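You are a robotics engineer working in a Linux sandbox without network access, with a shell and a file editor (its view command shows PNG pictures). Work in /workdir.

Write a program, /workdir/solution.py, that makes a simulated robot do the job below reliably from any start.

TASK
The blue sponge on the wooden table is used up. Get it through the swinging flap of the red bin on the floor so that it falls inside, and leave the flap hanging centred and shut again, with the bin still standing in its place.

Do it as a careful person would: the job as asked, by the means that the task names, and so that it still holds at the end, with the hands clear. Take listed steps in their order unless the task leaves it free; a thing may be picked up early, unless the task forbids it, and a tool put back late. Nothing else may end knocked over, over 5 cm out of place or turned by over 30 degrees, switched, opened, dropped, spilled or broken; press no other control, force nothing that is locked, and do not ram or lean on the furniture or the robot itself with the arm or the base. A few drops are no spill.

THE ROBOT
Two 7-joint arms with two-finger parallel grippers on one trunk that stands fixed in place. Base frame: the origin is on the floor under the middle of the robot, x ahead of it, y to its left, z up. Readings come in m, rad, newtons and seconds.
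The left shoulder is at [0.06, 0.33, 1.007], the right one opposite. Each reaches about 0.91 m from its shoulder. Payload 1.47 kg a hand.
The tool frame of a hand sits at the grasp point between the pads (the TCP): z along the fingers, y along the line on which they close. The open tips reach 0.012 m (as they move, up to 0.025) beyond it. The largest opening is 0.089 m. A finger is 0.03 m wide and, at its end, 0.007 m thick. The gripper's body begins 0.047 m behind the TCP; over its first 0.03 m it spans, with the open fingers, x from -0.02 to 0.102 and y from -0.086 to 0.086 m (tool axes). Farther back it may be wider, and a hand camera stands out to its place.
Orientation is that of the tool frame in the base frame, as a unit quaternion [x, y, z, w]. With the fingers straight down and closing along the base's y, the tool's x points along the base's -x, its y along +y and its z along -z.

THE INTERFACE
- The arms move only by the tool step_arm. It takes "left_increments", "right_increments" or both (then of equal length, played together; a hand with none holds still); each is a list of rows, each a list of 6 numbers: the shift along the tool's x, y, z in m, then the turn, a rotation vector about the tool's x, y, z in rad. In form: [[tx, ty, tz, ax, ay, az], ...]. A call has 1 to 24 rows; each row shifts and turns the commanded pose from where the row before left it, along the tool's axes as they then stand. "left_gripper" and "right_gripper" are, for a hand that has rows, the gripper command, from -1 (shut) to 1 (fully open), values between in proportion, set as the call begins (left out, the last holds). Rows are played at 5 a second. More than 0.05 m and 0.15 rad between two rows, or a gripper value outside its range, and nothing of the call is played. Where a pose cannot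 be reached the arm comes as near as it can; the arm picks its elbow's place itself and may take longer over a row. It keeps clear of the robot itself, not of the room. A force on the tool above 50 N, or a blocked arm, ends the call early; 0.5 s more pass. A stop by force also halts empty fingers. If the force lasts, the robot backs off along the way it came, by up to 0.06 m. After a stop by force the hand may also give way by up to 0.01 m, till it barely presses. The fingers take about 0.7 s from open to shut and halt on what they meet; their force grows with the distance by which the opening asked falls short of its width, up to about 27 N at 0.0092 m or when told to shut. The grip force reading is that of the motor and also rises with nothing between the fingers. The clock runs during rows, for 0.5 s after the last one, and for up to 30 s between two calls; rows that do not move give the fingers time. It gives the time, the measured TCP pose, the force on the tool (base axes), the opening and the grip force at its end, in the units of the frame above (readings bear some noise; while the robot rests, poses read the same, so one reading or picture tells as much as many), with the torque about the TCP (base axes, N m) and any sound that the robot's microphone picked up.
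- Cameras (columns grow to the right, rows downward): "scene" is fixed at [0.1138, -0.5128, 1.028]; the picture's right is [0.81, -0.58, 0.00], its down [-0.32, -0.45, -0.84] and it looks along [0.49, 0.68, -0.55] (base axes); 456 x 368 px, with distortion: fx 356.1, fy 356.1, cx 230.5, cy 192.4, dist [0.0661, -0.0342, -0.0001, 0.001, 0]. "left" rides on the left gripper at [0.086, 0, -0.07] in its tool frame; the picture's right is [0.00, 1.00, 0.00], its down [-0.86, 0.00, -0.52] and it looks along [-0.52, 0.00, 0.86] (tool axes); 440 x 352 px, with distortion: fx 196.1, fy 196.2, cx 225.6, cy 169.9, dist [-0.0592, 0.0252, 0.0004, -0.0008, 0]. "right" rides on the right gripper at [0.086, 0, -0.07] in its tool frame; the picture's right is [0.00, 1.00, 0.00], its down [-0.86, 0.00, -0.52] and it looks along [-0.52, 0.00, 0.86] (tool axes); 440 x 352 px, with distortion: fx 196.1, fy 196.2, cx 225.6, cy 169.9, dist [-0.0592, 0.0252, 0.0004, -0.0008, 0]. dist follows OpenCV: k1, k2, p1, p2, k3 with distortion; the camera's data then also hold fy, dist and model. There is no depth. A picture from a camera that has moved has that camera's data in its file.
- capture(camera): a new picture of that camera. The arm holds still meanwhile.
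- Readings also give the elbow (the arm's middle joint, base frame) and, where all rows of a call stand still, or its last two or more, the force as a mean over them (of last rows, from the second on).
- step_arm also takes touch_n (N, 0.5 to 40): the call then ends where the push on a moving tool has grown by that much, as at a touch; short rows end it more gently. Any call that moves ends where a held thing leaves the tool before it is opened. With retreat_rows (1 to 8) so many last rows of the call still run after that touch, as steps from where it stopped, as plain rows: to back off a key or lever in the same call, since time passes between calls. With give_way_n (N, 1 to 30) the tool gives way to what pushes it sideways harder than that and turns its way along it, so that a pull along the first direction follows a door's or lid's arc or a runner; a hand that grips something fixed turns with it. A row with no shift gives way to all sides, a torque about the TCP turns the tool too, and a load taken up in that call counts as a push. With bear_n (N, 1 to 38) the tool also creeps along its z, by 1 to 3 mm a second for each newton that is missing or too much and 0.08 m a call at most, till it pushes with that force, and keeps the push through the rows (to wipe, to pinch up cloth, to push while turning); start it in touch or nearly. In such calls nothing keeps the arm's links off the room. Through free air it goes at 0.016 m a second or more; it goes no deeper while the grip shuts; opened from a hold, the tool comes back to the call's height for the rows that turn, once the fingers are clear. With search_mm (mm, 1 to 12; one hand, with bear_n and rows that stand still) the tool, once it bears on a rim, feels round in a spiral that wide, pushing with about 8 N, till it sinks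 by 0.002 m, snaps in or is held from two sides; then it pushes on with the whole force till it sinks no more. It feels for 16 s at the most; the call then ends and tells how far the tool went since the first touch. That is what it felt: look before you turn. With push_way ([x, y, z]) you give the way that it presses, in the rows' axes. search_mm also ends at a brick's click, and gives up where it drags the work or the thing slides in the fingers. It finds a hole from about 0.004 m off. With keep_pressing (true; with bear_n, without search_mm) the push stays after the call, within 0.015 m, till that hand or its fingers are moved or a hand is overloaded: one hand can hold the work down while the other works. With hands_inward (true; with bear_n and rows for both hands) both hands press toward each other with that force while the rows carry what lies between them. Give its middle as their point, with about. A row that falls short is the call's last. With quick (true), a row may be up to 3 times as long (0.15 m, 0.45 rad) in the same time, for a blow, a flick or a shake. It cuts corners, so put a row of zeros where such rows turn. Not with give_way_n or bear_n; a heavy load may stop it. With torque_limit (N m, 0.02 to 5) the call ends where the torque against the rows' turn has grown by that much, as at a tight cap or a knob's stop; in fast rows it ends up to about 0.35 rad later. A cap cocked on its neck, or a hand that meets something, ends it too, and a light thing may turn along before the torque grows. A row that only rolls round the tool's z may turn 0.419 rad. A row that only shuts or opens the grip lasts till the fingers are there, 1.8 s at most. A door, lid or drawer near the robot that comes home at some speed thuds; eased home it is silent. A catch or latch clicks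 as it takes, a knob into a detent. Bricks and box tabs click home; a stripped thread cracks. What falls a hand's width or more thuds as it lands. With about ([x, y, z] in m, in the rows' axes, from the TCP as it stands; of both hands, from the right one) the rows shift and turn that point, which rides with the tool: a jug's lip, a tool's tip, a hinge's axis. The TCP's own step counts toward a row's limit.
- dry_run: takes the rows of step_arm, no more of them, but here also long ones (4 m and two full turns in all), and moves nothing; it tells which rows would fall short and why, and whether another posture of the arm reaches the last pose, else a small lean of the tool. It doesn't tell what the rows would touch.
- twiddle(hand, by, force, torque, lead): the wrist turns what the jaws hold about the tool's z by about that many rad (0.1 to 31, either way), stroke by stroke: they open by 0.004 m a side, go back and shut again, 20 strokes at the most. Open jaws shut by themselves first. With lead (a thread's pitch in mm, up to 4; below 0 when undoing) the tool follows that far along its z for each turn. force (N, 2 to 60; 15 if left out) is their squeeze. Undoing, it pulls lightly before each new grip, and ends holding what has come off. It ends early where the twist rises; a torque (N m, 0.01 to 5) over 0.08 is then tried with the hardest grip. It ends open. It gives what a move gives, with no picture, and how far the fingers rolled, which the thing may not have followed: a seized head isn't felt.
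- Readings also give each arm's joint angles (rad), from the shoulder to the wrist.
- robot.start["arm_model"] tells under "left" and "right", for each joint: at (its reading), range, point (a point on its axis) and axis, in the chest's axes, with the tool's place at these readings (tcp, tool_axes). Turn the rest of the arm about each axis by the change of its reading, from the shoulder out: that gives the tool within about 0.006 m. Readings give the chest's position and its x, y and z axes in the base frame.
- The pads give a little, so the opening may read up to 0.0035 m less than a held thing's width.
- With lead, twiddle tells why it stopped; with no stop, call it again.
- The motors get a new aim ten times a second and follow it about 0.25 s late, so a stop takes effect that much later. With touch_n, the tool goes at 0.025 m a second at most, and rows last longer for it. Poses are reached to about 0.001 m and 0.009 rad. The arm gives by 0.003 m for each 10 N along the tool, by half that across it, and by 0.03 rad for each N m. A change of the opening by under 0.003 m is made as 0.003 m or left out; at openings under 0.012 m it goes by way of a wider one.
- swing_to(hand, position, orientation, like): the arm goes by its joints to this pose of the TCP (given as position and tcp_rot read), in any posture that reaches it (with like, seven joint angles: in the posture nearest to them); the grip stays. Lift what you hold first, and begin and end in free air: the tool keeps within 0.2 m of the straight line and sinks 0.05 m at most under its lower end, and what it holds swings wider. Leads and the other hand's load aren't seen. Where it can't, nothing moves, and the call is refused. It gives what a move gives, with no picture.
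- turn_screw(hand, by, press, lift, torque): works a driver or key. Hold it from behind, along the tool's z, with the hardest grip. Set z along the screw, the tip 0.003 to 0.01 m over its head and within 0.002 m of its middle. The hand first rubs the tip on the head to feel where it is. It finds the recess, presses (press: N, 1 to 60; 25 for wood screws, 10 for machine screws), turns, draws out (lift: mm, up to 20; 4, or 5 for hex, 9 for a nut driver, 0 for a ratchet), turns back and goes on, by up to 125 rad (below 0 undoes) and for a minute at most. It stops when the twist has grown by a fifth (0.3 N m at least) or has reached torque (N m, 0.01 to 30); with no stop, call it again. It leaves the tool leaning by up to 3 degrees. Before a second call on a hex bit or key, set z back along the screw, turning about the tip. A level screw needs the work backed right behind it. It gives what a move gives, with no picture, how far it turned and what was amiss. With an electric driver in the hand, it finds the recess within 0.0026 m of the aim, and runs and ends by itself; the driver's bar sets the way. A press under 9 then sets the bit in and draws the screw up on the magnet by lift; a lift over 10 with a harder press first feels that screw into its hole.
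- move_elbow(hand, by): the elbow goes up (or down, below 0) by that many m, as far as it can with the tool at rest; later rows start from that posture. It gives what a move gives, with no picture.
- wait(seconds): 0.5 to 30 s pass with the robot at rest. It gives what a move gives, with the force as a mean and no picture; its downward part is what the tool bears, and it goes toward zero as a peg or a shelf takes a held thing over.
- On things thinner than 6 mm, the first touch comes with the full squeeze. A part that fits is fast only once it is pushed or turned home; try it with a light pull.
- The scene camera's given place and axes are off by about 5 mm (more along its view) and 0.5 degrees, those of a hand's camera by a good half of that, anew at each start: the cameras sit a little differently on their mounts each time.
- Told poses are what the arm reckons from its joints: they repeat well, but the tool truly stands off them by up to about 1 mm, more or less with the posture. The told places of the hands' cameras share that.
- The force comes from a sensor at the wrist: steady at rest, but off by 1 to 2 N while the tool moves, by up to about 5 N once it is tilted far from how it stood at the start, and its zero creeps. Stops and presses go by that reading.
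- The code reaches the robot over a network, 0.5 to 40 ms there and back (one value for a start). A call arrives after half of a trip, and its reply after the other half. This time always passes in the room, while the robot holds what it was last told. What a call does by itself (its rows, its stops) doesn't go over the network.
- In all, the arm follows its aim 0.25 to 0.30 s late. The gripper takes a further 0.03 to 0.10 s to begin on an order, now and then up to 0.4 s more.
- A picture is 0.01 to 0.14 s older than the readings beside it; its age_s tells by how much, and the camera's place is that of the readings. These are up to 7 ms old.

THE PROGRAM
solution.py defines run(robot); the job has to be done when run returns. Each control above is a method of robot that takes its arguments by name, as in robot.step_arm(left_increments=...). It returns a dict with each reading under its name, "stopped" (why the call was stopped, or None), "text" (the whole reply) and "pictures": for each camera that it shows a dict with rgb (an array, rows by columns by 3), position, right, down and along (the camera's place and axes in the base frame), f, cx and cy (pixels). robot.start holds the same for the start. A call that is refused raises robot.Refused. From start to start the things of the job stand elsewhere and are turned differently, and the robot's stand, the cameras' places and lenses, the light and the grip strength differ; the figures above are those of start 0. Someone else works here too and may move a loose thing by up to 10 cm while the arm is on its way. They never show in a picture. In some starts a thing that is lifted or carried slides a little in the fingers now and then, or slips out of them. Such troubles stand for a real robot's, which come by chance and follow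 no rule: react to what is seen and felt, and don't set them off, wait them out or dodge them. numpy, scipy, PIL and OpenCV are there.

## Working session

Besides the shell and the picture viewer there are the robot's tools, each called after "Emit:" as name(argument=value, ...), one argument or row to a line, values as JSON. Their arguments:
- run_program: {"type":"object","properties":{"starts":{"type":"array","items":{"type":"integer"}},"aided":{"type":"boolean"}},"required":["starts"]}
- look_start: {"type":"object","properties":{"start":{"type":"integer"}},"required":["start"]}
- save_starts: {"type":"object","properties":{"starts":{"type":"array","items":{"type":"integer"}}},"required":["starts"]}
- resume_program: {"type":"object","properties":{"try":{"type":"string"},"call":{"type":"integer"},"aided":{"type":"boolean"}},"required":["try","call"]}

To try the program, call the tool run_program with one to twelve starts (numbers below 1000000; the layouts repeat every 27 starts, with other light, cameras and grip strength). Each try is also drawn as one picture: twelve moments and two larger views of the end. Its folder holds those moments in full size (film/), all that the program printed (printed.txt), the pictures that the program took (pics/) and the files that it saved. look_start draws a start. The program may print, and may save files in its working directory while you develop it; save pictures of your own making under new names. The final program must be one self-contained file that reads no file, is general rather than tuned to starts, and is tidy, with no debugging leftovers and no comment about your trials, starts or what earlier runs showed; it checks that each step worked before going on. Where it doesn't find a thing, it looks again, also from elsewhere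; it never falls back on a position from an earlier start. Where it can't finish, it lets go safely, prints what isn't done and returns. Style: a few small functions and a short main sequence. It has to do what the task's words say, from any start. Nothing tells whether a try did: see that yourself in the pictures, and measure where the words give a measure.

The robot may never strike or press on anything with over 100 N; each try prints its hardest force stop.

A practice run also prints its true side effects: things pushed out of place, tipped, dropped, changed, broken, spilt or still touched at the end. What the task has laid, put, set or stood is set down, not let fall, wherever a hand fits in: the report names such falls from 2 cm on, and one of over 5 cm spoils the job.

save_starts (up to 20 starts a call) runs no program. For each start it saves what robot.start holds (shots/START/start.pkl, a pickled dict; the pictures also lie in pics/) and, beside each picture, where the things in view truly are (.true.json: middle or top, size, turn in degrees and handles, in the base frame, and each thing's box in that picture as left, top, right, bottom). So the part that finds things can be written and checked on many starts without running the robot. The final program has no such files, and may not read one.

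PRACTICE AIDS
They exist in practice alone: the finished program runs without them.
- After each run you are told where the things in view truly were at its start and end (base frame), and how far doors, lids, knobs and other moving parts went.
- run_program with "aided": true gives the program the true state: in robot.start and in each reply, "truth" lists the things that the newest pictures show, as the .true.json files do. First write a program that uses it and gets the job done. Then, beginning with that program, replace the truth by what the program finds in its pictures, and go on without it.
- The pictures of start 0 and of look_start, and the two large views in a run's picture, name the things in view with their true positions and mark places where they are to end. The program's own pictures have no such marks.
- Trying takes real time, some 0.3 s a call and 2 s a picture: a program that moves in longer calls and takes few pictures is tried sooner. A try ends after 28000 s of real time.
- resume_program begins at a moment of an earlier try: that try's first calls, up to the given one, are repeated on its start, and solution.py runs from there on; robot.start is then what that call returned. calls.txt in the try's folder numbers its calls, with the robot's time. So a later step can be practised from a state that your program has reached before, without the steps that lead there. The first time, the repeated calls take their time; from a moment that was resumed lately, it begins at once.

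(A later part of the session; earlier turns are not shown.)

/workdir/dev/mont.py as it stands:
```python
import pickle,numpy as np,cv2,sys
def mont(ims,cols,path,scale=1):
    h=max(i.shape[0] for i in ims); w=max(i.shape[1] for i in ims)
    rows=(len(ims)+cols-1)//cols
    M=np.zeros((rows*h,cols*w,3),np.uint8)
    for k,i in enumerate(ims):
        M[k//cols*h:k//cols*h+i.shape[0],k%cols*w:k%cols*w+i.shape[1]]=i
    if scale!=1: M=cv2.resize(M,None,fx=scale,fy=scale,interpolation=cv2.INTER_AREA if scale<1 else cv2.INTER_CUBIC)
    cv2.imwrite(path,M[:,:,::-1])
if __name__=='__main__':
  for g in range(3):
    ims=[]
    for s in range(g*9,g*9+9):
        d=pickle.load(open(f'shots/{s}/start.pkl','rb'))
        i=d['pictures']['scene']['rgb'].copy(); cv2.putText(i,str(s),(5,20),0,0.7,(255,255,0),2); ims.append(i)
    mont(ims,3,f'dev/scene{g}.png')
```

View /workdir/dev/scene0.png

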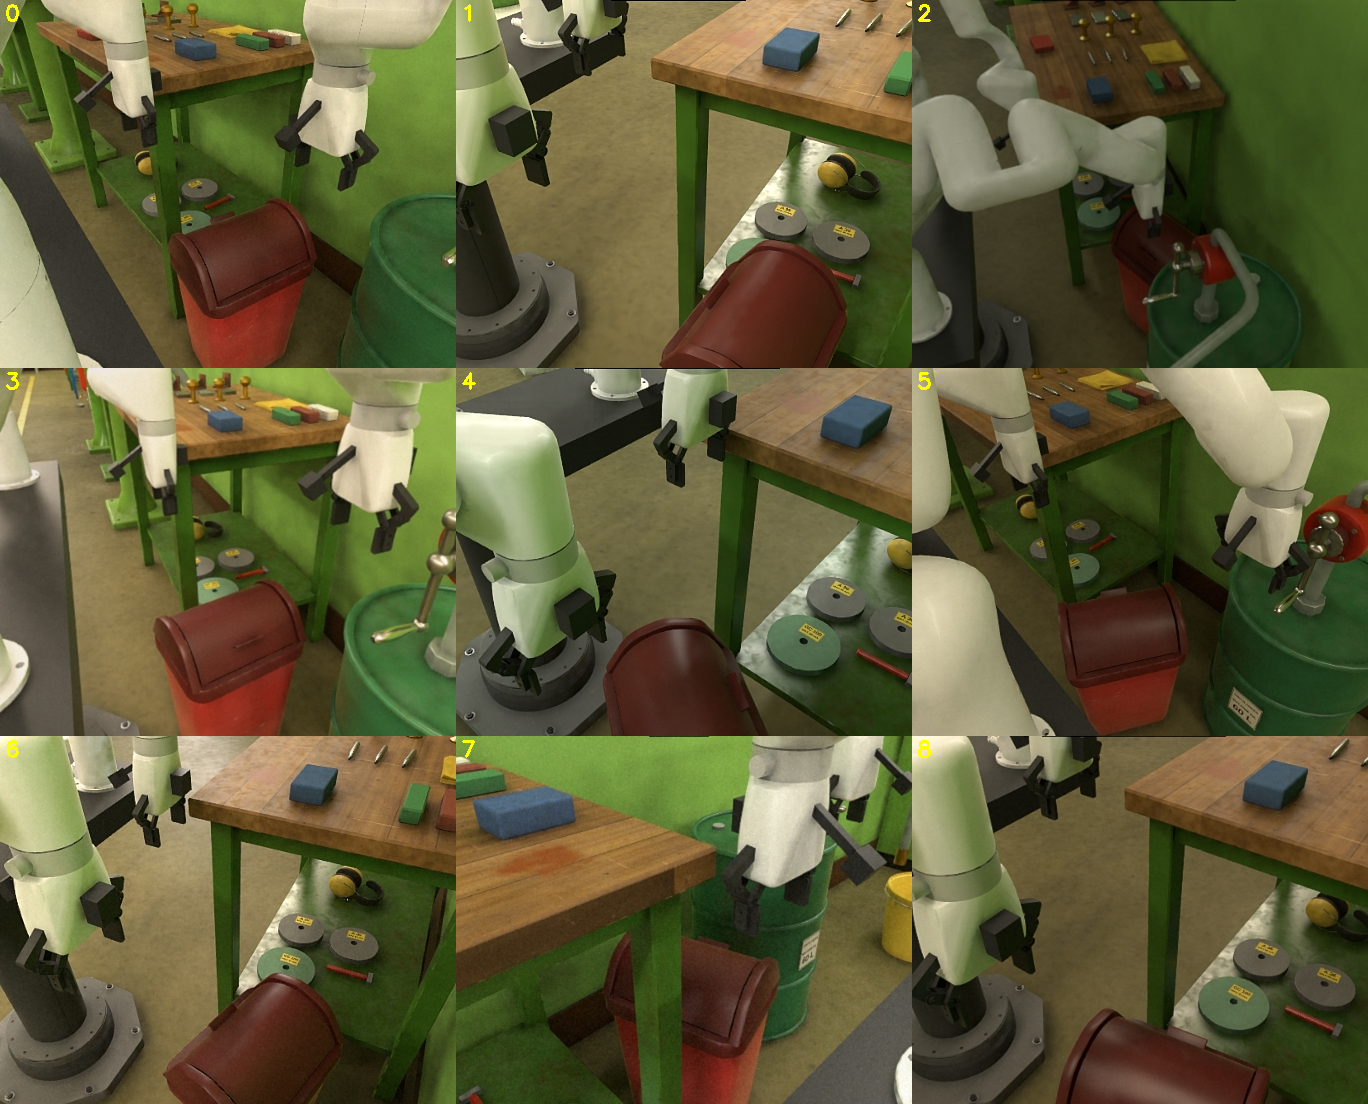

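View /workdir/dev/scene1.png

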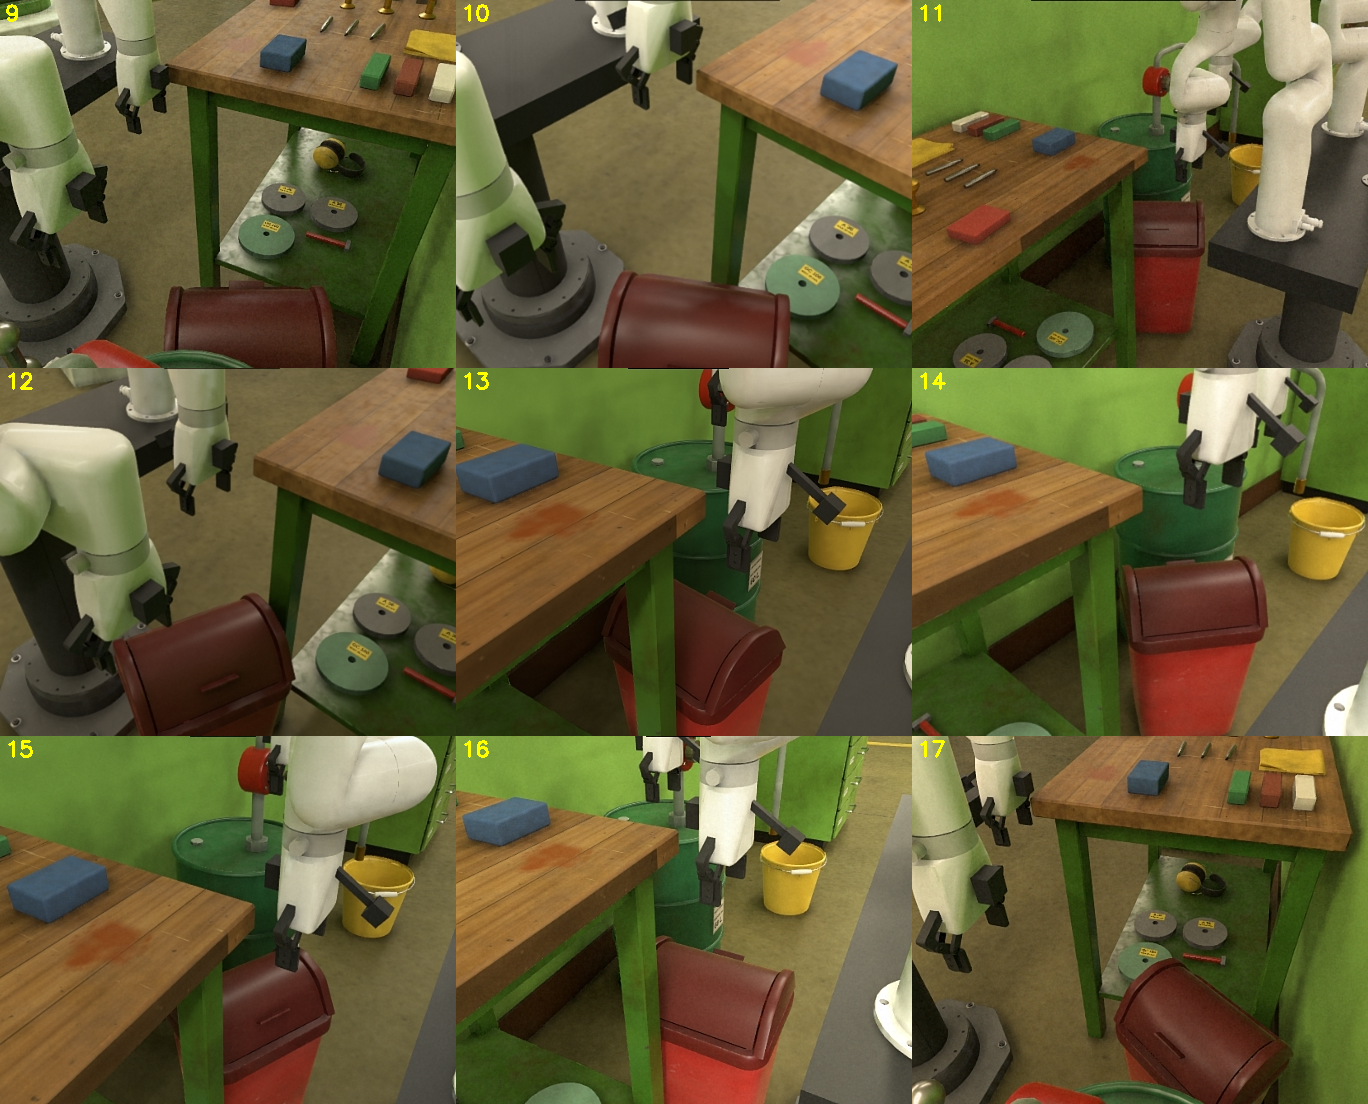

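View /workdir/dev/scene2.png

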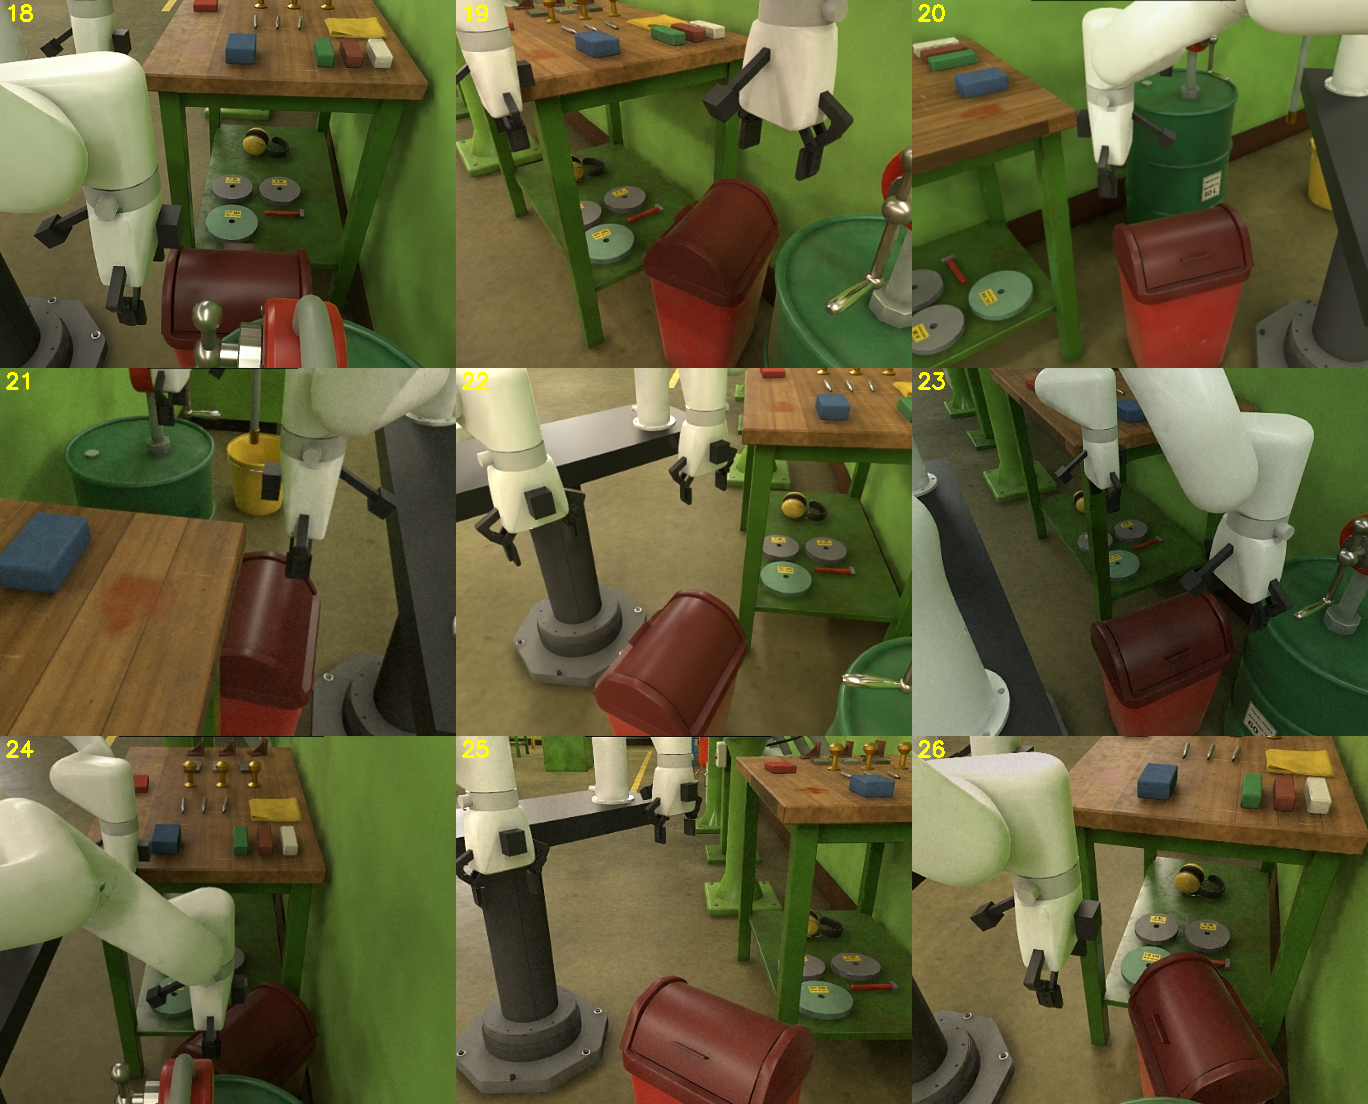

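```bash
cd /workdir; cat > dev/kin.py <<'E'
import pickle,json,numpy as np
from scipy.spatial.transform import Rotation as Rot
from scipy.optimize import minimize
def load(s):
    d=pickle.load(open(f'/workdir/shots/{s}/start.pkl','rb'))
    T={}
    for cam in ('scene','left','right'):
        T.update({x['name']:x for x in json.load(open(f'/workdir/shots/{s}/pics/000_{cam}.true.json'))['things']})
    return d,T
def fk(m,q,chest):
    R=np.eye(3);p=np.zeros(3);pts=[]
    for i in range(7):
        a=np.array(m['axis'][i]);a=a/np.linalg.norm(a);c=np.array(m['point'][i])
        pts.append(R@c+p+chest)
        Ri=Rot.from_rotvec(a*(q[i]-m['at'][i])).as_matrix()
        p=p+R@(c-Ri@c);R=R@Ri
    return R@np.array(m['tcp'])+p+chest,R@np.array(m['tool_axes']).T,pts
if __name__=='__main__':
    np.set_printoptions(precision=4,suppress=True)
    d,T=load(0)
    for h in ('left','right'):
        m=d['arm_model'][h];ch=np.array(d['chest position'])
        p,R,pts=fk(m,np.zeros(7),ch);print(h,p,R,np.array(pts))
        r=minimize(lambda q:-np.linalg.norm(fk(m,q,ch)[0]-pts[0]),m['at']);print(r.fun,r.x)
        for s in (1,2,20,24):
            d2,_=load(s)
            p,R,_=fk(m,d2[h+'_joint angles'],ch);print(p-d2[h+'_position'],Rot.from_matrix(R).as_quat())
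    for s in range(27):
        d,T=load(s);b=T['oily rag bin'];c=np.array(b['centre']);c[2]=.45
        sp=np.array(T['sponge']['centre'])
        L=np.array([.06,.33,1.007]);Rr=L*[1,-1,1]
        print(s,'bin',c[:2],b['yaw'],'L %.3f R %.3f'%(np.linalg.norm(c-L),np.linalg.norm(c-Rr)),'sponge',sp[:2],'L %.3f R %.3f'%(np.linalg.norm(sp-L),np.linalg.norm(sp-Rr)))
E
python3 dev/kin.py
```

```text
left [-0.0409  0.3301  1.8895] [[-1.     -0.     -0.    ]
 [ 0.     -1.      0.0001]
 [-0.      0.0001  1.    ]] [[ 0.0599  0.33    1.0072]
 [ 0.0599  0.33    1.0072]
 [ 0.0599  0.33    1.3002]
 [ 0.1124  0.33    1.3002]
 [ 0.035   0.33    1.6428]
 [ 0.035   0.33    1.6428]
 [-0.041   0.33    1.7397]]
-0.9071078292776416 [ 0.0778  0.1937  0.392   0.3997  0.0009  0.0767 -2.4214]
[-0.0001  0.0003  0.    ] [ 0.0006  1.      0.0007 -0.0001]
[-0.0005  0.0005  0.0003] [-0.0007  1.      0.0003 -0.0002]
[-0.0005 -0.0002 -0.0003] [-0.0001  1.      0.0005 -0.0008]
[-0.0003  0.0003 -0.    ] [-0.0003  1.     -0.0001 -0.0007]
right [-0.0411 -0.33    1.8894] [[-1.     -0.0002  0.    ]
 [ 0.0002 -1.     -0.0001]
 [ 0.     -0.0001  1.    ]] [[ 0.0599 -0.33    1.0072]
 [ 0.0599 -0.33    1.0072]
 [ 0.0599 -0.33    1.3002]
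 [ 0.1124 -0.33    1.3002]
 [ 0.0349 -0.33    1.6426]
 [ 0.0349 -0.33    1.6426]
 [-0.0412 -0.33    1.7396]]
-0.9070260164288165 [-0.3192  0.6433  0.6261  0.4     0.0007  0.0763 -2.4039]
[-0.0003 -0.0004 -0.0001] [ 0.0015  1.     -0.0004  0.0005]
[0.0002 0.0004 0.0007] [ 0.001   1.      0.     -0.0009]
[0.0001 0.0001 0.0001] [0.0004 1.     0.0001 0.0003]
[-0.0002 -0.     -0.0005] [-0.0001  1.     -0.0001 -0.0001]
0 bin [0.532 0.026] 175.0 L 0.791 R 0.812 sponge [0.6  0.32] L 0.566 R 0.862
1 bin [0.743 0.068] -93.0 L 0.919 R 0.967 sponge [0.65 0.32] L 0.614 R 0.894
2 bin [ 0.729 -0.013] -63.0 L 0.936 R 0.926 sponge [0.6  0.32] L 0.566 R 0.862
3 bin [ 0.475 -0.012] 9.0 L 0.774 R 0.764 sponge [0.6  0.32] L 0.566 R 0.862
4 bin [ 0.56  -0.036] 146.0 L 0.833 R 0.804 sponge [0.6  0.32] L 0.566 R 0.862
5 bin [ 0.442 -0.057] 152.0 L 0.778 R 0.728 sponge [0.6  0.32] L 0.566 R 0.862
6 bin [ 0.636 -0.018] -106.0 L 0.874 R 0.860 sponge [0.6  0.32] L 0.566 R 0.862
7 bin [0.594 0.076] 17.0 L 0.812 R 0.872 sponge [0.6  0.37] L 0.567 R 0.900
8 bin [ 0.674 -0.011] -171.0 L 0.896 R 0.888 sponge [0.65 0.32] L 0.614 R 0.894
9 bin [ 0.698 -0.054] -154.0 L 0.930 R 0.891 sponge [0.6  0.32] L 0.566 R 0.862
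10 bin [0.546 0.037] 33.0 L 0.795 R 0.825 sponge [0.6  0.32] L 0.566 R 0.862
11 bin [ 0.548 -0.003] -151.0 L 0.812 R 0.810 sponge [0.65 0.37] L 0.615 R 0.931
12 bin [0.426 0.061] 65.0 L 0.719 R 0.773 sponge [0.65 0.32] L 0.614 R 0.894
13 bin [0.502 0.096] -11.0 L 0.749 R 0.829 sponge [0.6  0.37] L 0.567 R 0.900
14 bin [ 0.539 -0.096] 49.0 L 0.849 R 0.771 sponge [0.65 0.32] L 0.614 R 0.894
15 bin [0.506 0.037] -116.0 L 0.771 R 0.802 sponge [0.6  0.37] L 0.567 R 0.900
16 bin [0.426 0.028] 0.0 L 0.732 R 0.757 sponge [0.65 0.27] L 0.617 R 0.858
17 bin [0.787 0.037] -35.0 L 0.962 R 0.987 sponge [0.6  0.32] L 0.566 R 0.862
18 bin [0.62 0.03] -178.0 L 0.845 R 0.868 sponge [0.6  0.37] L 0.567 R 0.900
19 bin [0.735 0.043] -154.0 L 0.921 R 0.951 sponge [0.6  0.32] L 0.566 R 0.862
20 bin [0.467 0.006] -153.0 L 0.762 R 0.767 sponge [0.933 0.014] L 0.944 R 0.953
21 bin [0.38  0.057] 87.0 L 0.698 R 0.750 sponge [0.6  0.37] L 0.567 R 0.900
22 bin [0.584 0.003] -67.0 L 0.832 R 0.834 sponge [0.481 0.58 ] L 0.518 R 1.017
23 bin [ 0.494 -0.129] -4.0 L 0.842 R 0.734 sponge [0.65 0.32] L 0.614 R 0.894
24 bin [0.601 0.236] 48.0 L 0.782 R 0.961 sponge [0.4  0.52] L 0.425 R 0.931
25 bin [0.762 0.001] 7.0 L 0.955 R 0.955 sponge [0.764 0.509] L 0.746 R 1.108
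26 bin [0.754 0.055] -61.0 L 0.931 R 0.970 sponge [0.6  0.32] L 0.566 R 0.862
```

```bash
cd /workdir; cat > dev/base.py <<'E'
import numpy as np, cv2, pickle
from scipy.spatial.transform import Rotation as Rot
np.set_printoptions(precision=4,suppress=True,linewidth=200)
class B:
    def __init__(s,robot):
        s.r=robot; s.last=robot.start; s.log=[]
    def pose(s,h):
        return np.array(s.last[h+'_position']),Rot.from_quat(s.last[h+'_tcp_rot']).as_matrix()
    def rows(s,h,p,R,step=0.04,turn=0.12):
        p0,R0=s.pose(h); p=np.array(p,float)
        rv=Rot.from_matrix(R0.T@R).as_rotvec()
        n=max(1,int(np.ceil(max(np.linalg.norm(p-p0)/step,np.linalg.norm(rv)/turn))))
        return [list((R0@Rot.from_rotvec(rv*k/n).as_matrix()).T@(p-p0)/n)+list(rv/n) for k in range(n)]
    def move(s,h,p,R=None,grip=None,step=0.04,**kw):
        if R is None: R=s.pose(h)[1]
        rows=s.rows(h,p,R,step)
        while rows:
            a={h+'_increments':rows[:24]}; rows=rows[24:]
            if grip is not None: a[h+'_gripper']=grip
            s.last=s.r.step_arm(**a,**kw)
            if s.last['stopped']: print('STOPPED',s.last['stopped']); break
        e=np.linalg.norm(s.pose(h)[0]-p)
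        if e>0.004: print('short',h,e,s.last['text'][-300:])
        return s.last
    def grip(s,h,g):
        s.last=s.r.step_arm(**{h+'_increments':[[0]*6]*4,h+'_gripper':g}); return s.last
    def cap(s,c,tag=''):
        r=s.r.capture(camera=c); s.log.append((tag,c,r['pictures'][c],r.get('truth'),{k:v for k,v in s.last.items() if k!='pictures'})); return r
    def save(s): pickle.dump(s.log,open('log.pkl','wb'))
def toolR(z,y):
    z=np.array(z,float);z/=np.linalg.norm(z);y=np.array(y,float);y=y-z*(y@z);y/=np.linalg.norm(y)
    return np.column_stack([np.cross(y,z),y,z])
def campose(eye,target,right):
    a=np.array(target,float)-eye;a/=np.linalg.norm(a);r=np.array(right,float);r-=a*(r@a);r/=np.linalg.norm(r);d=np.cross(a,r)
    R=np.column_stack([r,d,a])@np.array([[0,1,0],[-.856,0,-.517],[-.517,0,.856]])
    R=Rot.from_matrix(R).as_matrix()
    return np.array(eye)-R@[.086,0,-.07],R
def thing(r,name):
    t=r.get('truth'); t=t['things'] if isinstance(t,dict) else t
    for x in t or []:
        if name==x['name']: return x
E
cat > dev/e1.py <<'E'
def run(robot):
    b=B(robot)
    print(robot.start['truth'])
    c=np.array([.532,.026,.46])
    b.move('left',[.3,.25,.95])
    for eye in ([.35,-.15,.72],[.45,0.0,.80],[.3,.02,.62],[.52,-.16,.66]):
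        r=[0,1,0] if eye[0]<.5 else [-1,1,0]
        p,R=campose(np.array(eye),c,r)
        b.move('right',p,R)
        r=b.cap('right')
    print(b.last['text'],list(b.last.keys()),b.last['pictures'].keys())
    print(r['text'])
    b.move('right',[.5,-.05,.6],toolR([0,0,-1],[1,0,0]),grip=-1)
    p,R=campose(np.array([.25,.05,.72]),c,[0,1,0])
    b.move('left',[.3,.1,.95]); b.move('left',p,R)
    for z in (.52,.50,.49,.48,.47,.46,.45,.44,.43,.42,.41):
        b.move('right',[.5,-.03,z],touch_n=8)
        r=b.cap('left')
        print(z,b.last['right_position'],b.last['right_ft_force'],thing(r,'oily rag bin flap'))
    b.cap('scene');b.cap('right')
    b.move('right',[.5,-.03,.6])
    for k in range(5):
        r=b.cap('left');print(r['clock'] if 'clock' in r else '',thing(r,'oily rag bin flap'))
        robot.wait(seconds=0.5)
    b.save()
E
cat dev/base.py dev/e1.py > solution.py
```

```text
(no output)
```

Emit:
run_program(
  starts=[0],
  aided=true,
)

```text
start 0: the program ran to its end; ended at 38 s after 47 calls; force stops 0; side effects: rag bin flap was changed; picture: runs/004_start0/film.png
truly, at the start (base frame, m): sponge middle [0.6, 0.32, 0.838]; oily rag bin middle [0.532, 0.026, 0.249], turned 175.0 degrees; drum pump crank middle [0.629, -0.4, 0.789], turned to 0.0 degrees (shut 0.0, open 360.0); oily rag bin flap middle [0.532, 0.028, 0.456], turned to 0.0 degrees (shut 0.0, open -62.0)
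truly, at the end (base frame, m): oily rag bin middle [0.532, 0.026, 0.249], turned 175.0 degrees; oily rag bin flap middle [0.533, 0.034, 0.457], turned to -11.8 degrees (shut 0.0, open -62.0); drum pump crank middle [0.629, -0.4, 0.789], turned to 0.0 degrees (shut 0.0, open 360.0)
truly, parts that move: drum pump crank turns from 0 (shut) to 360 (open) degrees: 0 at the start, 0 to 0 on the way, 0 at the end; oily rag bin flap turns from 0 (shut) to -62 (open) degrees: 0 at the start, -11.8 to 0 on the way, -11.8 at the end
 0.5] {'name': 'oily rag bin flap', 'centre': [0.533, 0.032, 0.456], 'handles': [[0.54, 0.124, 0.465]], 'moves': 'turns', 'axis': [-1.0, 0.08, 0.0], 'pivot': [0.532, 0.026, 0.484], 'now': -8.1, 'shut_open': [0.0, -62.0]}
short right 0.07042669948251164 0.8861]
right hand out of reach, approached as far as the arm can: row 1 (row 1: the arm is stretched; short by 0.034 m and 0.0 rad)
right joints allow a turn about the tool's z of: [1.222, -4.887]
chest position: [-0.0001, 0.0, 1.0072]
chest axes: [[1.0, 0.0, 0.0], [0.0, 1.0, 0.0], [0.0, 0.0, 1.0]]
0.42 [0.4922, -0.0352, 0.4898] [-0.3, -0.4, 1.3] {'name': 'oily rag bin flap', 'centre': [0.533, 0.034, 0.456], 'handles': [[0.54, 0.124, 0.47]], 'moves': 'turns', 'axis': [-1.0, 0.08, 0.0], 'pivot': [0.532, 0.026, 0.484], 'now': -10.8, 'shut_open': [0.0, -62.0]}
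short right 0.07862842997287943 0.8849]
right hand out of reach, approached as far as the arm can: row 1 (row 1: the arm is stretched; short by 0.025 m and 0.0 rad)
right joints allow a turn about the tool's z of: [1.222, -4.887]
chest position: [-0.0001, 0.0, 1.0072]
chest axes: [[1.0, 0.0, 0.0], [0.0, 1.0, 0.0], [0.0, 0.0, 1.0]]
0.41 [0.4911, -0.0359, 0.4879] [0.7, -1.0, 0.8] {'name': 'oily rag bin flap', 'centre': [0.533, 0.034, 0.457], 'handles': [[0.54, 0.125, 0.471]], 'moves': 'turns', 'axis': [-1.0, 0.08, 0.0], 'pivot': [0.532, 0.026, 0.484], 'now': -11.8, 'shut_open': [0.0, -62.0]}
 {'name': 'oily rag bin flap', 'centre': [0.533, 0.034, 0.457], 'handles': [[0.54, 0.125, 0.471]], 'moves': 'turns', 'axis': [-1.0, 0.08, 0.0], 'pivot': [0.532, 0.026, 0.484], 'now': -11.8, 'shut_open': [0.0, -62.0]}
 {'name': 'oily rag bin flap', 'centre': [0.533, 0.034, 0.457], 'handles': [[0.54, 0.125, 0.471]], 'moves': 'turns', 'axis': [-1.0, 0.08, 0.0], 'pivot': [0.532, 0.026, 0.484], 'now': -11.8, 'shut_open': [0.0, -62.0]}
 {'name': 'oily rag bin flap', 'centre': [0.533, 0.034, 0.457], 'handles': [[0.54, 0.125, 0.471]], 'moves': 'turns', 'axis': [-1.0, 0.08, 0.0], 'pivot': [0.532, 0.026, 0.484], 'now': -11.8, 'shut_open': [0.0, -62.0]}
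 {'name': 'oily rag bin flap', 'centre': [0.533, 0.034, 0.457], 'handles': [[0.54, 0.125, 0.471]], 'moves': 'turns', 'axis': [-1.0, 0.08, 0.0], 'pivot': [0.532, 0.026, 0.484], 'now': -11.8, 'shut_open': [0.0, -62.0]}
 {'name': 'oily rag bin flap', 'centre': [0.533, 0.034, 0.457], 'handles': [[0.54, 0.125, 0.471]], 'moves': 'turns', 'axis': [-1.0, 0.08, 0.0], 'pivot': [0.532, 0.026, 0.484], 'now': -11.8, 'shut_open': [0.0, -62.0]}
```

```bash
cd /workdir; ls runs/004_start0 runs/004_start0/pics; head -c 5000 runs/004_start0/printed.txt; head -20 runs/004_start0/calls.txt | cut -c1-200
```

```text
runs/004_start0:
calls.txt
film
film.png
log.pkl
pics
printed.txt
solution.py

runs/004_start0/pics:
000_left.json
000_left.png
000_right.json
000_right.png
000_scene.json
000_scene.png
003_right.json
003_right.png
006_right.json
006_right.png
008_right.json
008_right.png
010_right.json
010_right.png
017_left.json
017_left.png
019_left.json
019_left.png
021_left.json
021_left.png
023_left.json
023_left.png
025_left.json
025_left.png
027_left.json
027_left.png
029_left.json
029_left.png
032_left.json
032_left.png
034_left.json
034_left.png
036_left.json
036_left.png
038_left.json
038_left.png
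039_scene.json
039_scene.png
040_right.json
040_right.png
042_left.json
042_left.png
044_left.json
044_left.png
046_left.json
046_left.png
048_left.json
048_left.png
051_left.json
051_left.png
[{'name': 'sponge', 'centre': [0.6, 0.32, 0.838], 'corners': [[0.569, 0.272, 0.842], [0.631, 0.272, 0.844], [0.631, 0.368, 0.842], [0.569, 0.368, 0.844]], 'top_z': 0.855}, {'name': 'oily rag bin', 'centre': [0.532, 0.026, 0.249], 'size': [0.32, 0.26, 0.497], 'yaw': 175.0, 'tilt': 0, 'foot_top_z': [0.0, 0.497]}, {'name': 'drum pump crank', 'centre': [0.629, -0.4, 0.789], 'handles': [[0.564, -0.4, 0.698]], 'moves': 'turns', 'axis': [1.0, 0.0, 0.0], 'pivot': [0.614, -0.4, 0.8], 'now': 0.0, 'shut_open': [0.0, 360.0]}, {'name': 'oily rag bin flap', 'centre': [0.532, 0.028, 0.456], 'handles': [[0.54, 0.12, 0.451]], 'moves': 'turns', 'axis': [-1.0, 0.08, 0.0], 'pivot': [0.532, 0.026, 0.484], 'now': 0.0, 'shut_open': [0.0, -62.0]}]
short right 0.020290062948352134 45]
right hand out of reach, approached as far as the arm can: row 10 (row 10: the arm is stretched; short by 0.006 m and 0.035 rad)
right joints allow a turn about the tool's z of: [4.014, -2.269]
chest position: [-0.0001, 0.0, 1.0072]
chest axes: [[1.0, 0.0, 0.0], [0.0, 1.0, 0.0], [0.0, 0.0, 1.0]]
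clock: 10.1
left_position: [0.2999, 0.2503, 0.9496]
left_tcp_rot: [0.0, 1.0, 0.0, 0.001]
left_ft_force: [0.0, 0.0, -0.4]
left_ft_torque: [0.0, 0.0, 0.0]
left_grip_width: 0.089
left_grasp_force: 0.0
left_joint angles: [0.215, -0.791, 0.091, 2.737, 0.07, 1.194, -2.887]
left_elbow: [-0.1079, 0.3621, 1.2499]
right_position: [0.5292, -0.0564, 0.6038]
right_tcp_rot: [-0.434, 0.885, 0.17, -0.011]
right_ft_force: [-0.1, 0.2, 0.0]
right_ft_torque: [-0.03, -0.03, 0.0]
right_grip_width: 0.089
right_grasp_force: 0.1
right_joint angles: [0.44, 1.618, -0.387, 0.55, -2.327, -1.154, -0.876]
right_elbow: [0.3309, -0.224, 0.945]
right hand out of reach, approached as far as the arm can: row 10 (row 10: the arm is stretched; short by 0.006 m and 0.035 rad)
right joints allow a turn about the tool's z of: [4.014, -2.269]
chest position: [-0.0001, 0.0, 1.0072]
chest axes: [[1.0, 0.0, 0.0], [0.0, 1.0, 0.0], [0.0, 0.0, 1.0]] ['stopped', 'text', 'clock', 'left_position', 'left_tcp_rot', 'left_ft_force', 'left_ft_torque', 'left_grip_width', 'left_grasp_force', 'left_joint angles', 'left_elbow', 'right_position', 'right_tcp_rot', 'right_ft_force', 'right_ft_torque', 'right_grip_width', 'right_grasp_force', 'right_joint angles', 'right_elbow', 'right hand out of reach, approached as far as the arm can', "right joints allow a turn about the tool's z of", 'chest position', 'chest axes', 'truth', 'pictures'] dict_keys([])
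taken
0.52 [0.4982, -0.0308, 0.5201] [0.1, -0.2, -0.1] {'name': 'oily rag bin flap', 'centre': [0.532, 0.028, 0.456], 'handles': [[0.54, 0.12, 0.451]], 'moves': 'turns', 'axis': [-1.0, 0.08, 0.0], 'pivot': [0.532, 0.026, 0.484], 'now': 0.0, 'shut_open': [0.0, -62.0]}
short right 0.011491736161259553  0.898]
right hand out of reach, approached as far as the arm can: row 1 (row 1: the arm is stretched; short by 0.011 m and 0.0 rad)
right joints allow a turn about the tool's z of: [1.222, -4.887]
chest position: [-0.0001, 0.0, 1.0072]
chest axes: [[1.0, 0.0, 0.0], [0.0, 1.0, 0.0], [0.0, 0.0, 1.0]]
0.5 [0.4965, -0.031, 0.5109] [0.2, 0.0, 0.0] {'name': 'oily rag bin flap', 'centre': [0.532, 0.028, 0.456], 'handles': [[0.54, 0.12, 0.451]], 'moves': 'turns', 'axis': [-1.0, 0.08, 0.0], 'pivot': [0.532, 0.026, 0.484], 'now': 0.0, 'shut_open': [0.0, -62.0]}
short right 0.019078259878720645  0.896]
right hand out of reach, approached as far as the arm can: row 1 (row 1: the arm is stretched; short by 0.019 m and 0.0 rad)
right joints allow a turn about the tool's z of: [1.222, -4.887]
chest position: [-0.0001, 0.0, 1.0072]
chest axes: [[1.0, 0.0, 0.0], [0.0, 1.0, 0.0], [0.0, 0.0, 1.0]]
0.49 [0.497, -0.0323, 0.5087] [-0.2, 0.1, 0.1] {'name': 'oily rag bin flap', 'centre': [0.532, 0.028, 0.456], 'handles': [[0.54, 0.12, 0.451]], 'moves': 'turns', 'axis': [-1.0, 0.08, 0.0], 'pivot': [0.532, 0.026, 0.484], 'now': 0.0, 'shut_open': [0.0, -62.0]}
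short right 0.026682203807032123 d out of reach, approached as far as the arm can: row 1 (row 1: the arm is stretched; short by 0.027 m and 0.0 rad)
right joints allow a turn about the tool's z of: [1.222, -4.887]
chest position: [-0.0002, 0.0001, 1.0072]
chest axes: [[1.0, 0.0, 0.0001], [0.0, 1.0, -0.0001], [-0.0001, 0.0001, 1.0]]
0.48 [0.4964, -0.0327, 0.5063] [-0.3, 0.0, 0.3] {'name': 'oily rag bin flap', 'centre': [0.532, 0.028, 0.456], 'handles': [[0.54, 0.12, 0.451]], 'moves': 'turns', 'axis': [-1.0, 0.08, 0.0], 'pivot': [0.532, 0.026, 0.484], 'now': 0.0, 'shut_open': [0.0, -62.0]}
short right 0.033727585149251345  0.892]
right hand out of reach, approached as far as the arm can: row 1 (row 1: the arm is stretched; short by 0.034 m and 0.0 rad)
right joints allow a turn about the tool's z of: [1.222, -4.887]
chest position: [-0.0001, 0.0, 1.0072]
chest axes: [[1.0, 0.0, 0.0], [0.0, 1.0, 0.0], [0.0, 0.0, 1.0]]
0.47 [0.4955, -0.0329, 0.5033] [0.0, -0.2, 0.3] {'name': 'oily rag bin flap', 'centre': [0.532, 0.028, 0.456], 'handles': [[0.54, 0.11 2.0 s step_arm
2 3.6 s step_arm
3 3.6 s capture
4 5.2 s step_arm
5 5.2 s capture
6 7.3 s step_arm
7 7.3 s capture
8 10.1 s step_arm
9 10.1 s capture
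10 14.8 s step_arm
11 16.3 s step_arm
12 18.5 s step_arm
13 23.0 s step_arm
14 23.1 s capture
15 24.0 s step_arm
16 24.0 s capture
17 24.9 s step_arm
18 24.9 s capture
19 25.7 s step_arm
20 25.7 s capture
```

View /workdir/runs/004_start0/film.png

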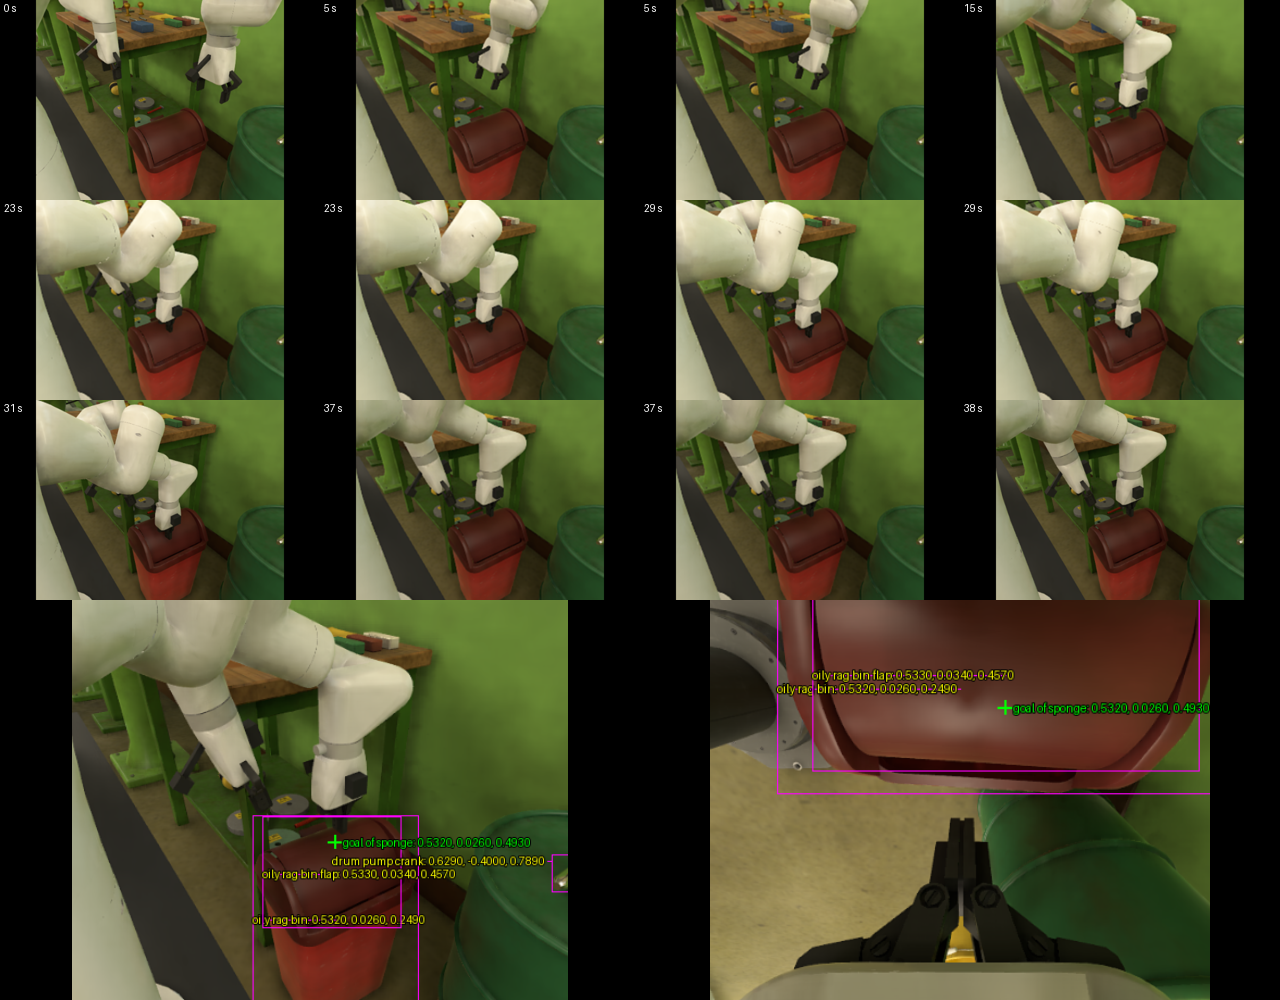

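```bash
cd /workdir; cat > dev/showlog.py <<'E'
import sys,pickle,cv2
sys.path.insert(0,'/workdir/dev')
from mont import mont
L=pickle.load(open(sys.argv[1]+'/log.pkl','rb'))
idx=eval(sys.argv[2]) if len(sys.argv)>2 else range(len(L))
cols=int(sys.argv[3]) if len(sys.argv)>3 else 3
sc=float(sys.argv[4]) if len(sys.argv)>4 else 1
ims=[]
for k in idx:
    i=L[k][2]['rgb'].copy(); cv2.putText(i,f'{k} {L[k][0]}',(5,15),0,0.5,(255,255,0),1); ims.append(i)
mont(ims,cols,'/workdir/dev/v.png',sc)
E
python3 dev/showlog.py runs/004_start0 "[0,1,2,3,4,14]" 3 1.2
```

```text
(no output)
```

View /workdir/dev/v.png

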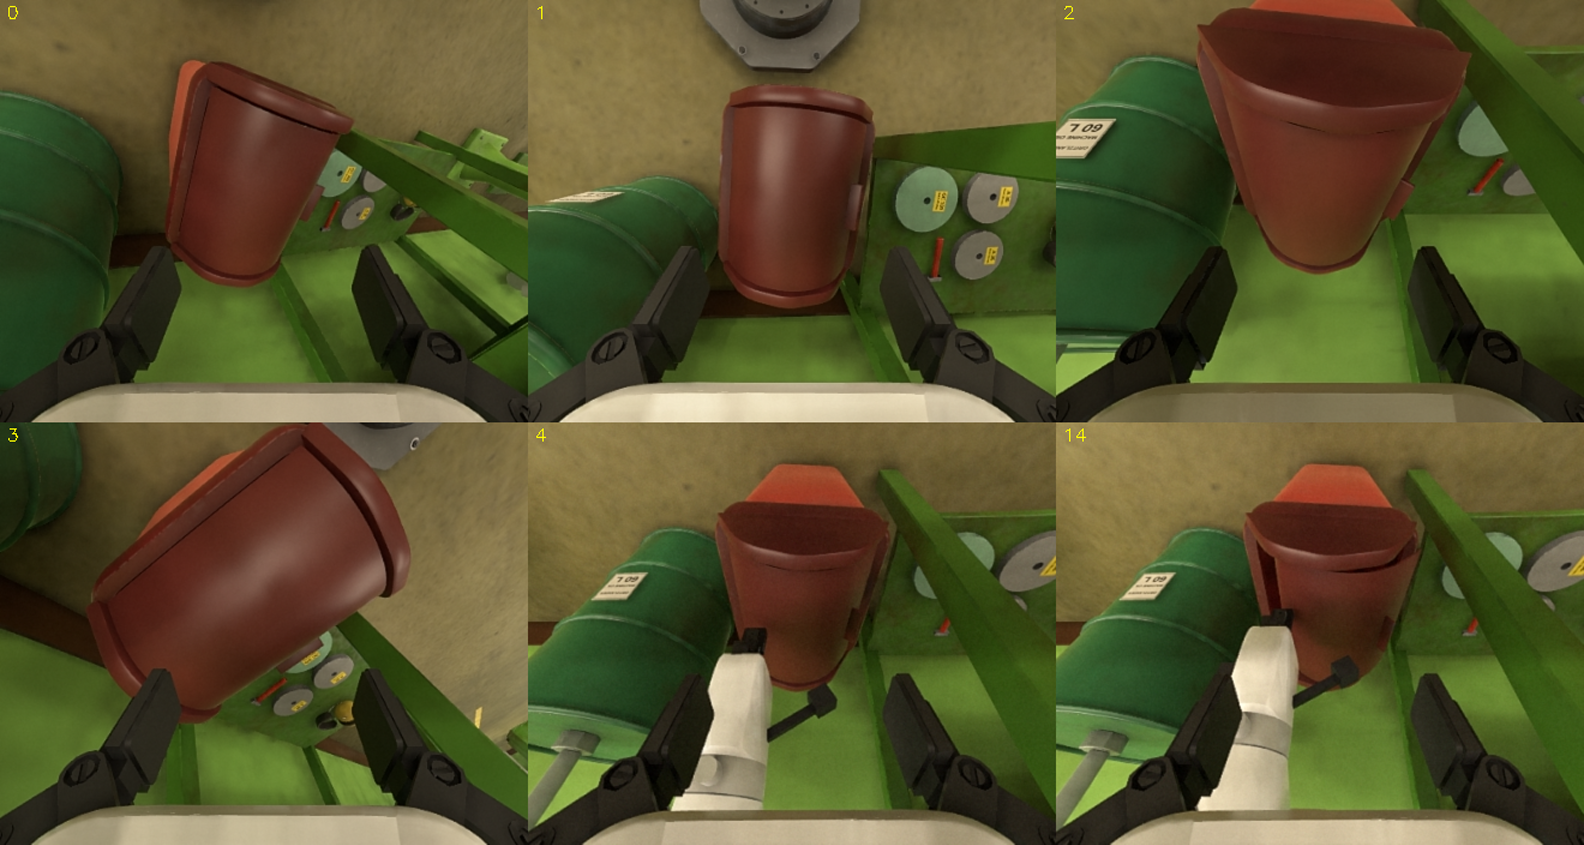

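```bash
cd /workdir; cat >> dev/base.py <<'E'
class Arm:
    def __init__(s,robot,h):
        s.m=robot.start['arm_model'][h]; s.ch=np.array(robot.start['chest position'])
        s.ax=np.array(s.m['axis']);s.ax/=np.linalg.norm(s.ax,axis=1)[:,None]
        s.pt=np.array(s.m['point'])+s.ch; s.rg=np.array(s.m['range']); s.at=np.array(s.m['at'])
        s.K=[np.cross(np.eye(3),a) for a in s.ax]
    def fk(s,q):
        R=np.eye(3);p=np.zeros(3);P=[];A=[]
        for i in range(7):
            P.append(R@s.pt[i]+p);A.append(R@s.ax[i]);t=q[i]-s.at[i];K=s.K[i]
            Ri=np.eye(3)+np.sin(t)*K+(1-np.cos(t))*K@K
            p=p+R@(s.pt[i]-Ri@s.pt[i]);R=R@Ri
        return R@(s.m['tcp']+s.ch)+p,R@np.array(s.m['tool_axes']).T,np.array(P),np.array(A)
    def ik(s,p,R,q,n=100):
        q=np.array(q,float)
        for k in range(n):
            p0,R0,P,A=s.fk(q)
            e=np.r_[p-p0,0.3*Rot.from_matrix(R@R0.T).as_rotvec()]
            if np.linalg.norm(e)<2e-4: break
            J=np.vstack([np.cross(A,p0-P).T,0.3*A.T])
            d=J.T@np.linalg.solve(J@J.T+2e-4*np.eye(6),e)
            q=np.clip(q+d*min(1,0.3/np.abs(d).max()),s.rg[:,0]+.05,s.rg[:,1]-.05)
        return q,np.linalg.norm(e)
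def swing(b,h,p,R,like=None):
    a=Arm(b.r,h)
    if like is None:
        hd=np.arctan2(p[1]-a.pt[0][1],p[0]-a.pt[0][0])*np.sign(a.ax[0][2])
        best=[]
        for j7 in (-2,0,2):
            q,e=a.ik(np.array(p),R,[hd,1.0,0,1.6,0,0.3,j7]); best.append((e>1e-3,np.abs(q[[2,4]]).sum(),q))
        like=min(best,key=lambda t:t[:2])[2]
    b.last=b.r.swing_to(hand=h,position=list(map(float,p)),orientation=list(Rot.from_matrix(R).as_quat()),like=list(map(float,like)))
    print('swing',h,np.array(like),np.array(b.last[h+'_joint angles']),b.last['stopped'])
E
cat > dev/e2.py <<'E'
def run(robot):
    b=B(robot)
    c=np.array([.532,.026,.484]); a=np.array([np.cos(np.radians(-4.7)),np.sin(np.radians(-4.7)),0]); n=np.cross([0,0,1],a)
    def st(tag): 
        f=thing(b.last,'oily rag bin flap'); bn=thing(b.last,'oily rag bin'); p=np.array(b.last['right_position'])-c
        print(tag,b.last['clock'],np.array([p@a,p@n,p[2]]),b.last['right_ft_force'],f['now'],bn['centre'],bn['tilt'],[ (k,v) for k,v in b.last.items() if 'sound' in k or 'hear' in k])
    p,R=campose(np.array([.2,.1,.72]),c,[0,1,0])
    b.move('left',p,R)
    b.cap('left')
    R=toolR([.5,.0,-1],-a*0+[0,-1,0])
    swing(b,'right',[.47,-.08,.72],R)
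    def at(u,v,w): return c+a*u+n*v+[0,0,w]
    b.move('right',at(-.03,-.06,.05),R,grip=-1)
    for w in (.02,.01,0,-.01,-.02,-.03,-.04,-.05,-.06,-.07,-.08):
        b.move('right',at(-.03,-.06,w),touch_n=10); st('in')
    b.cap('left');b.cap('scene');b.cap('right')
    for w in (-.05,-.02,.02,.06):
        b.move('right',at(-.03,-.06,w)); st('out')
    for k in range(4):
        b.last=robot.wait(seconds=2); st('wait')
    b.cap('left');b.cap('scene');b.cap('right')
    b.move('right',at(-.03,-.06,.14));b.move('right',at(-.03,.06,.14))
    for w in (.1,.08,.06,.04,.02,.01,0,-.01,-.02,-.03,-.04,-.05,-.06):
        b.move('right',at(-.03,.06,w),touch_n=10); st('in')
    b.cap('left');b.cap('scene');b.cap('right')
    for w in (-.02,.02,.06,.14):
        b.move('right',at(-.03,.06,w)); st('out')
    for k in range(3):
        b.last=robot.wait(seconds=2); st('wait')
    b.cap('left');b.cap('scene');b.cap('right')
    b.save()
E
cat dev/base.py dev/e2.py > solution.py
```

```text
(no output)
```

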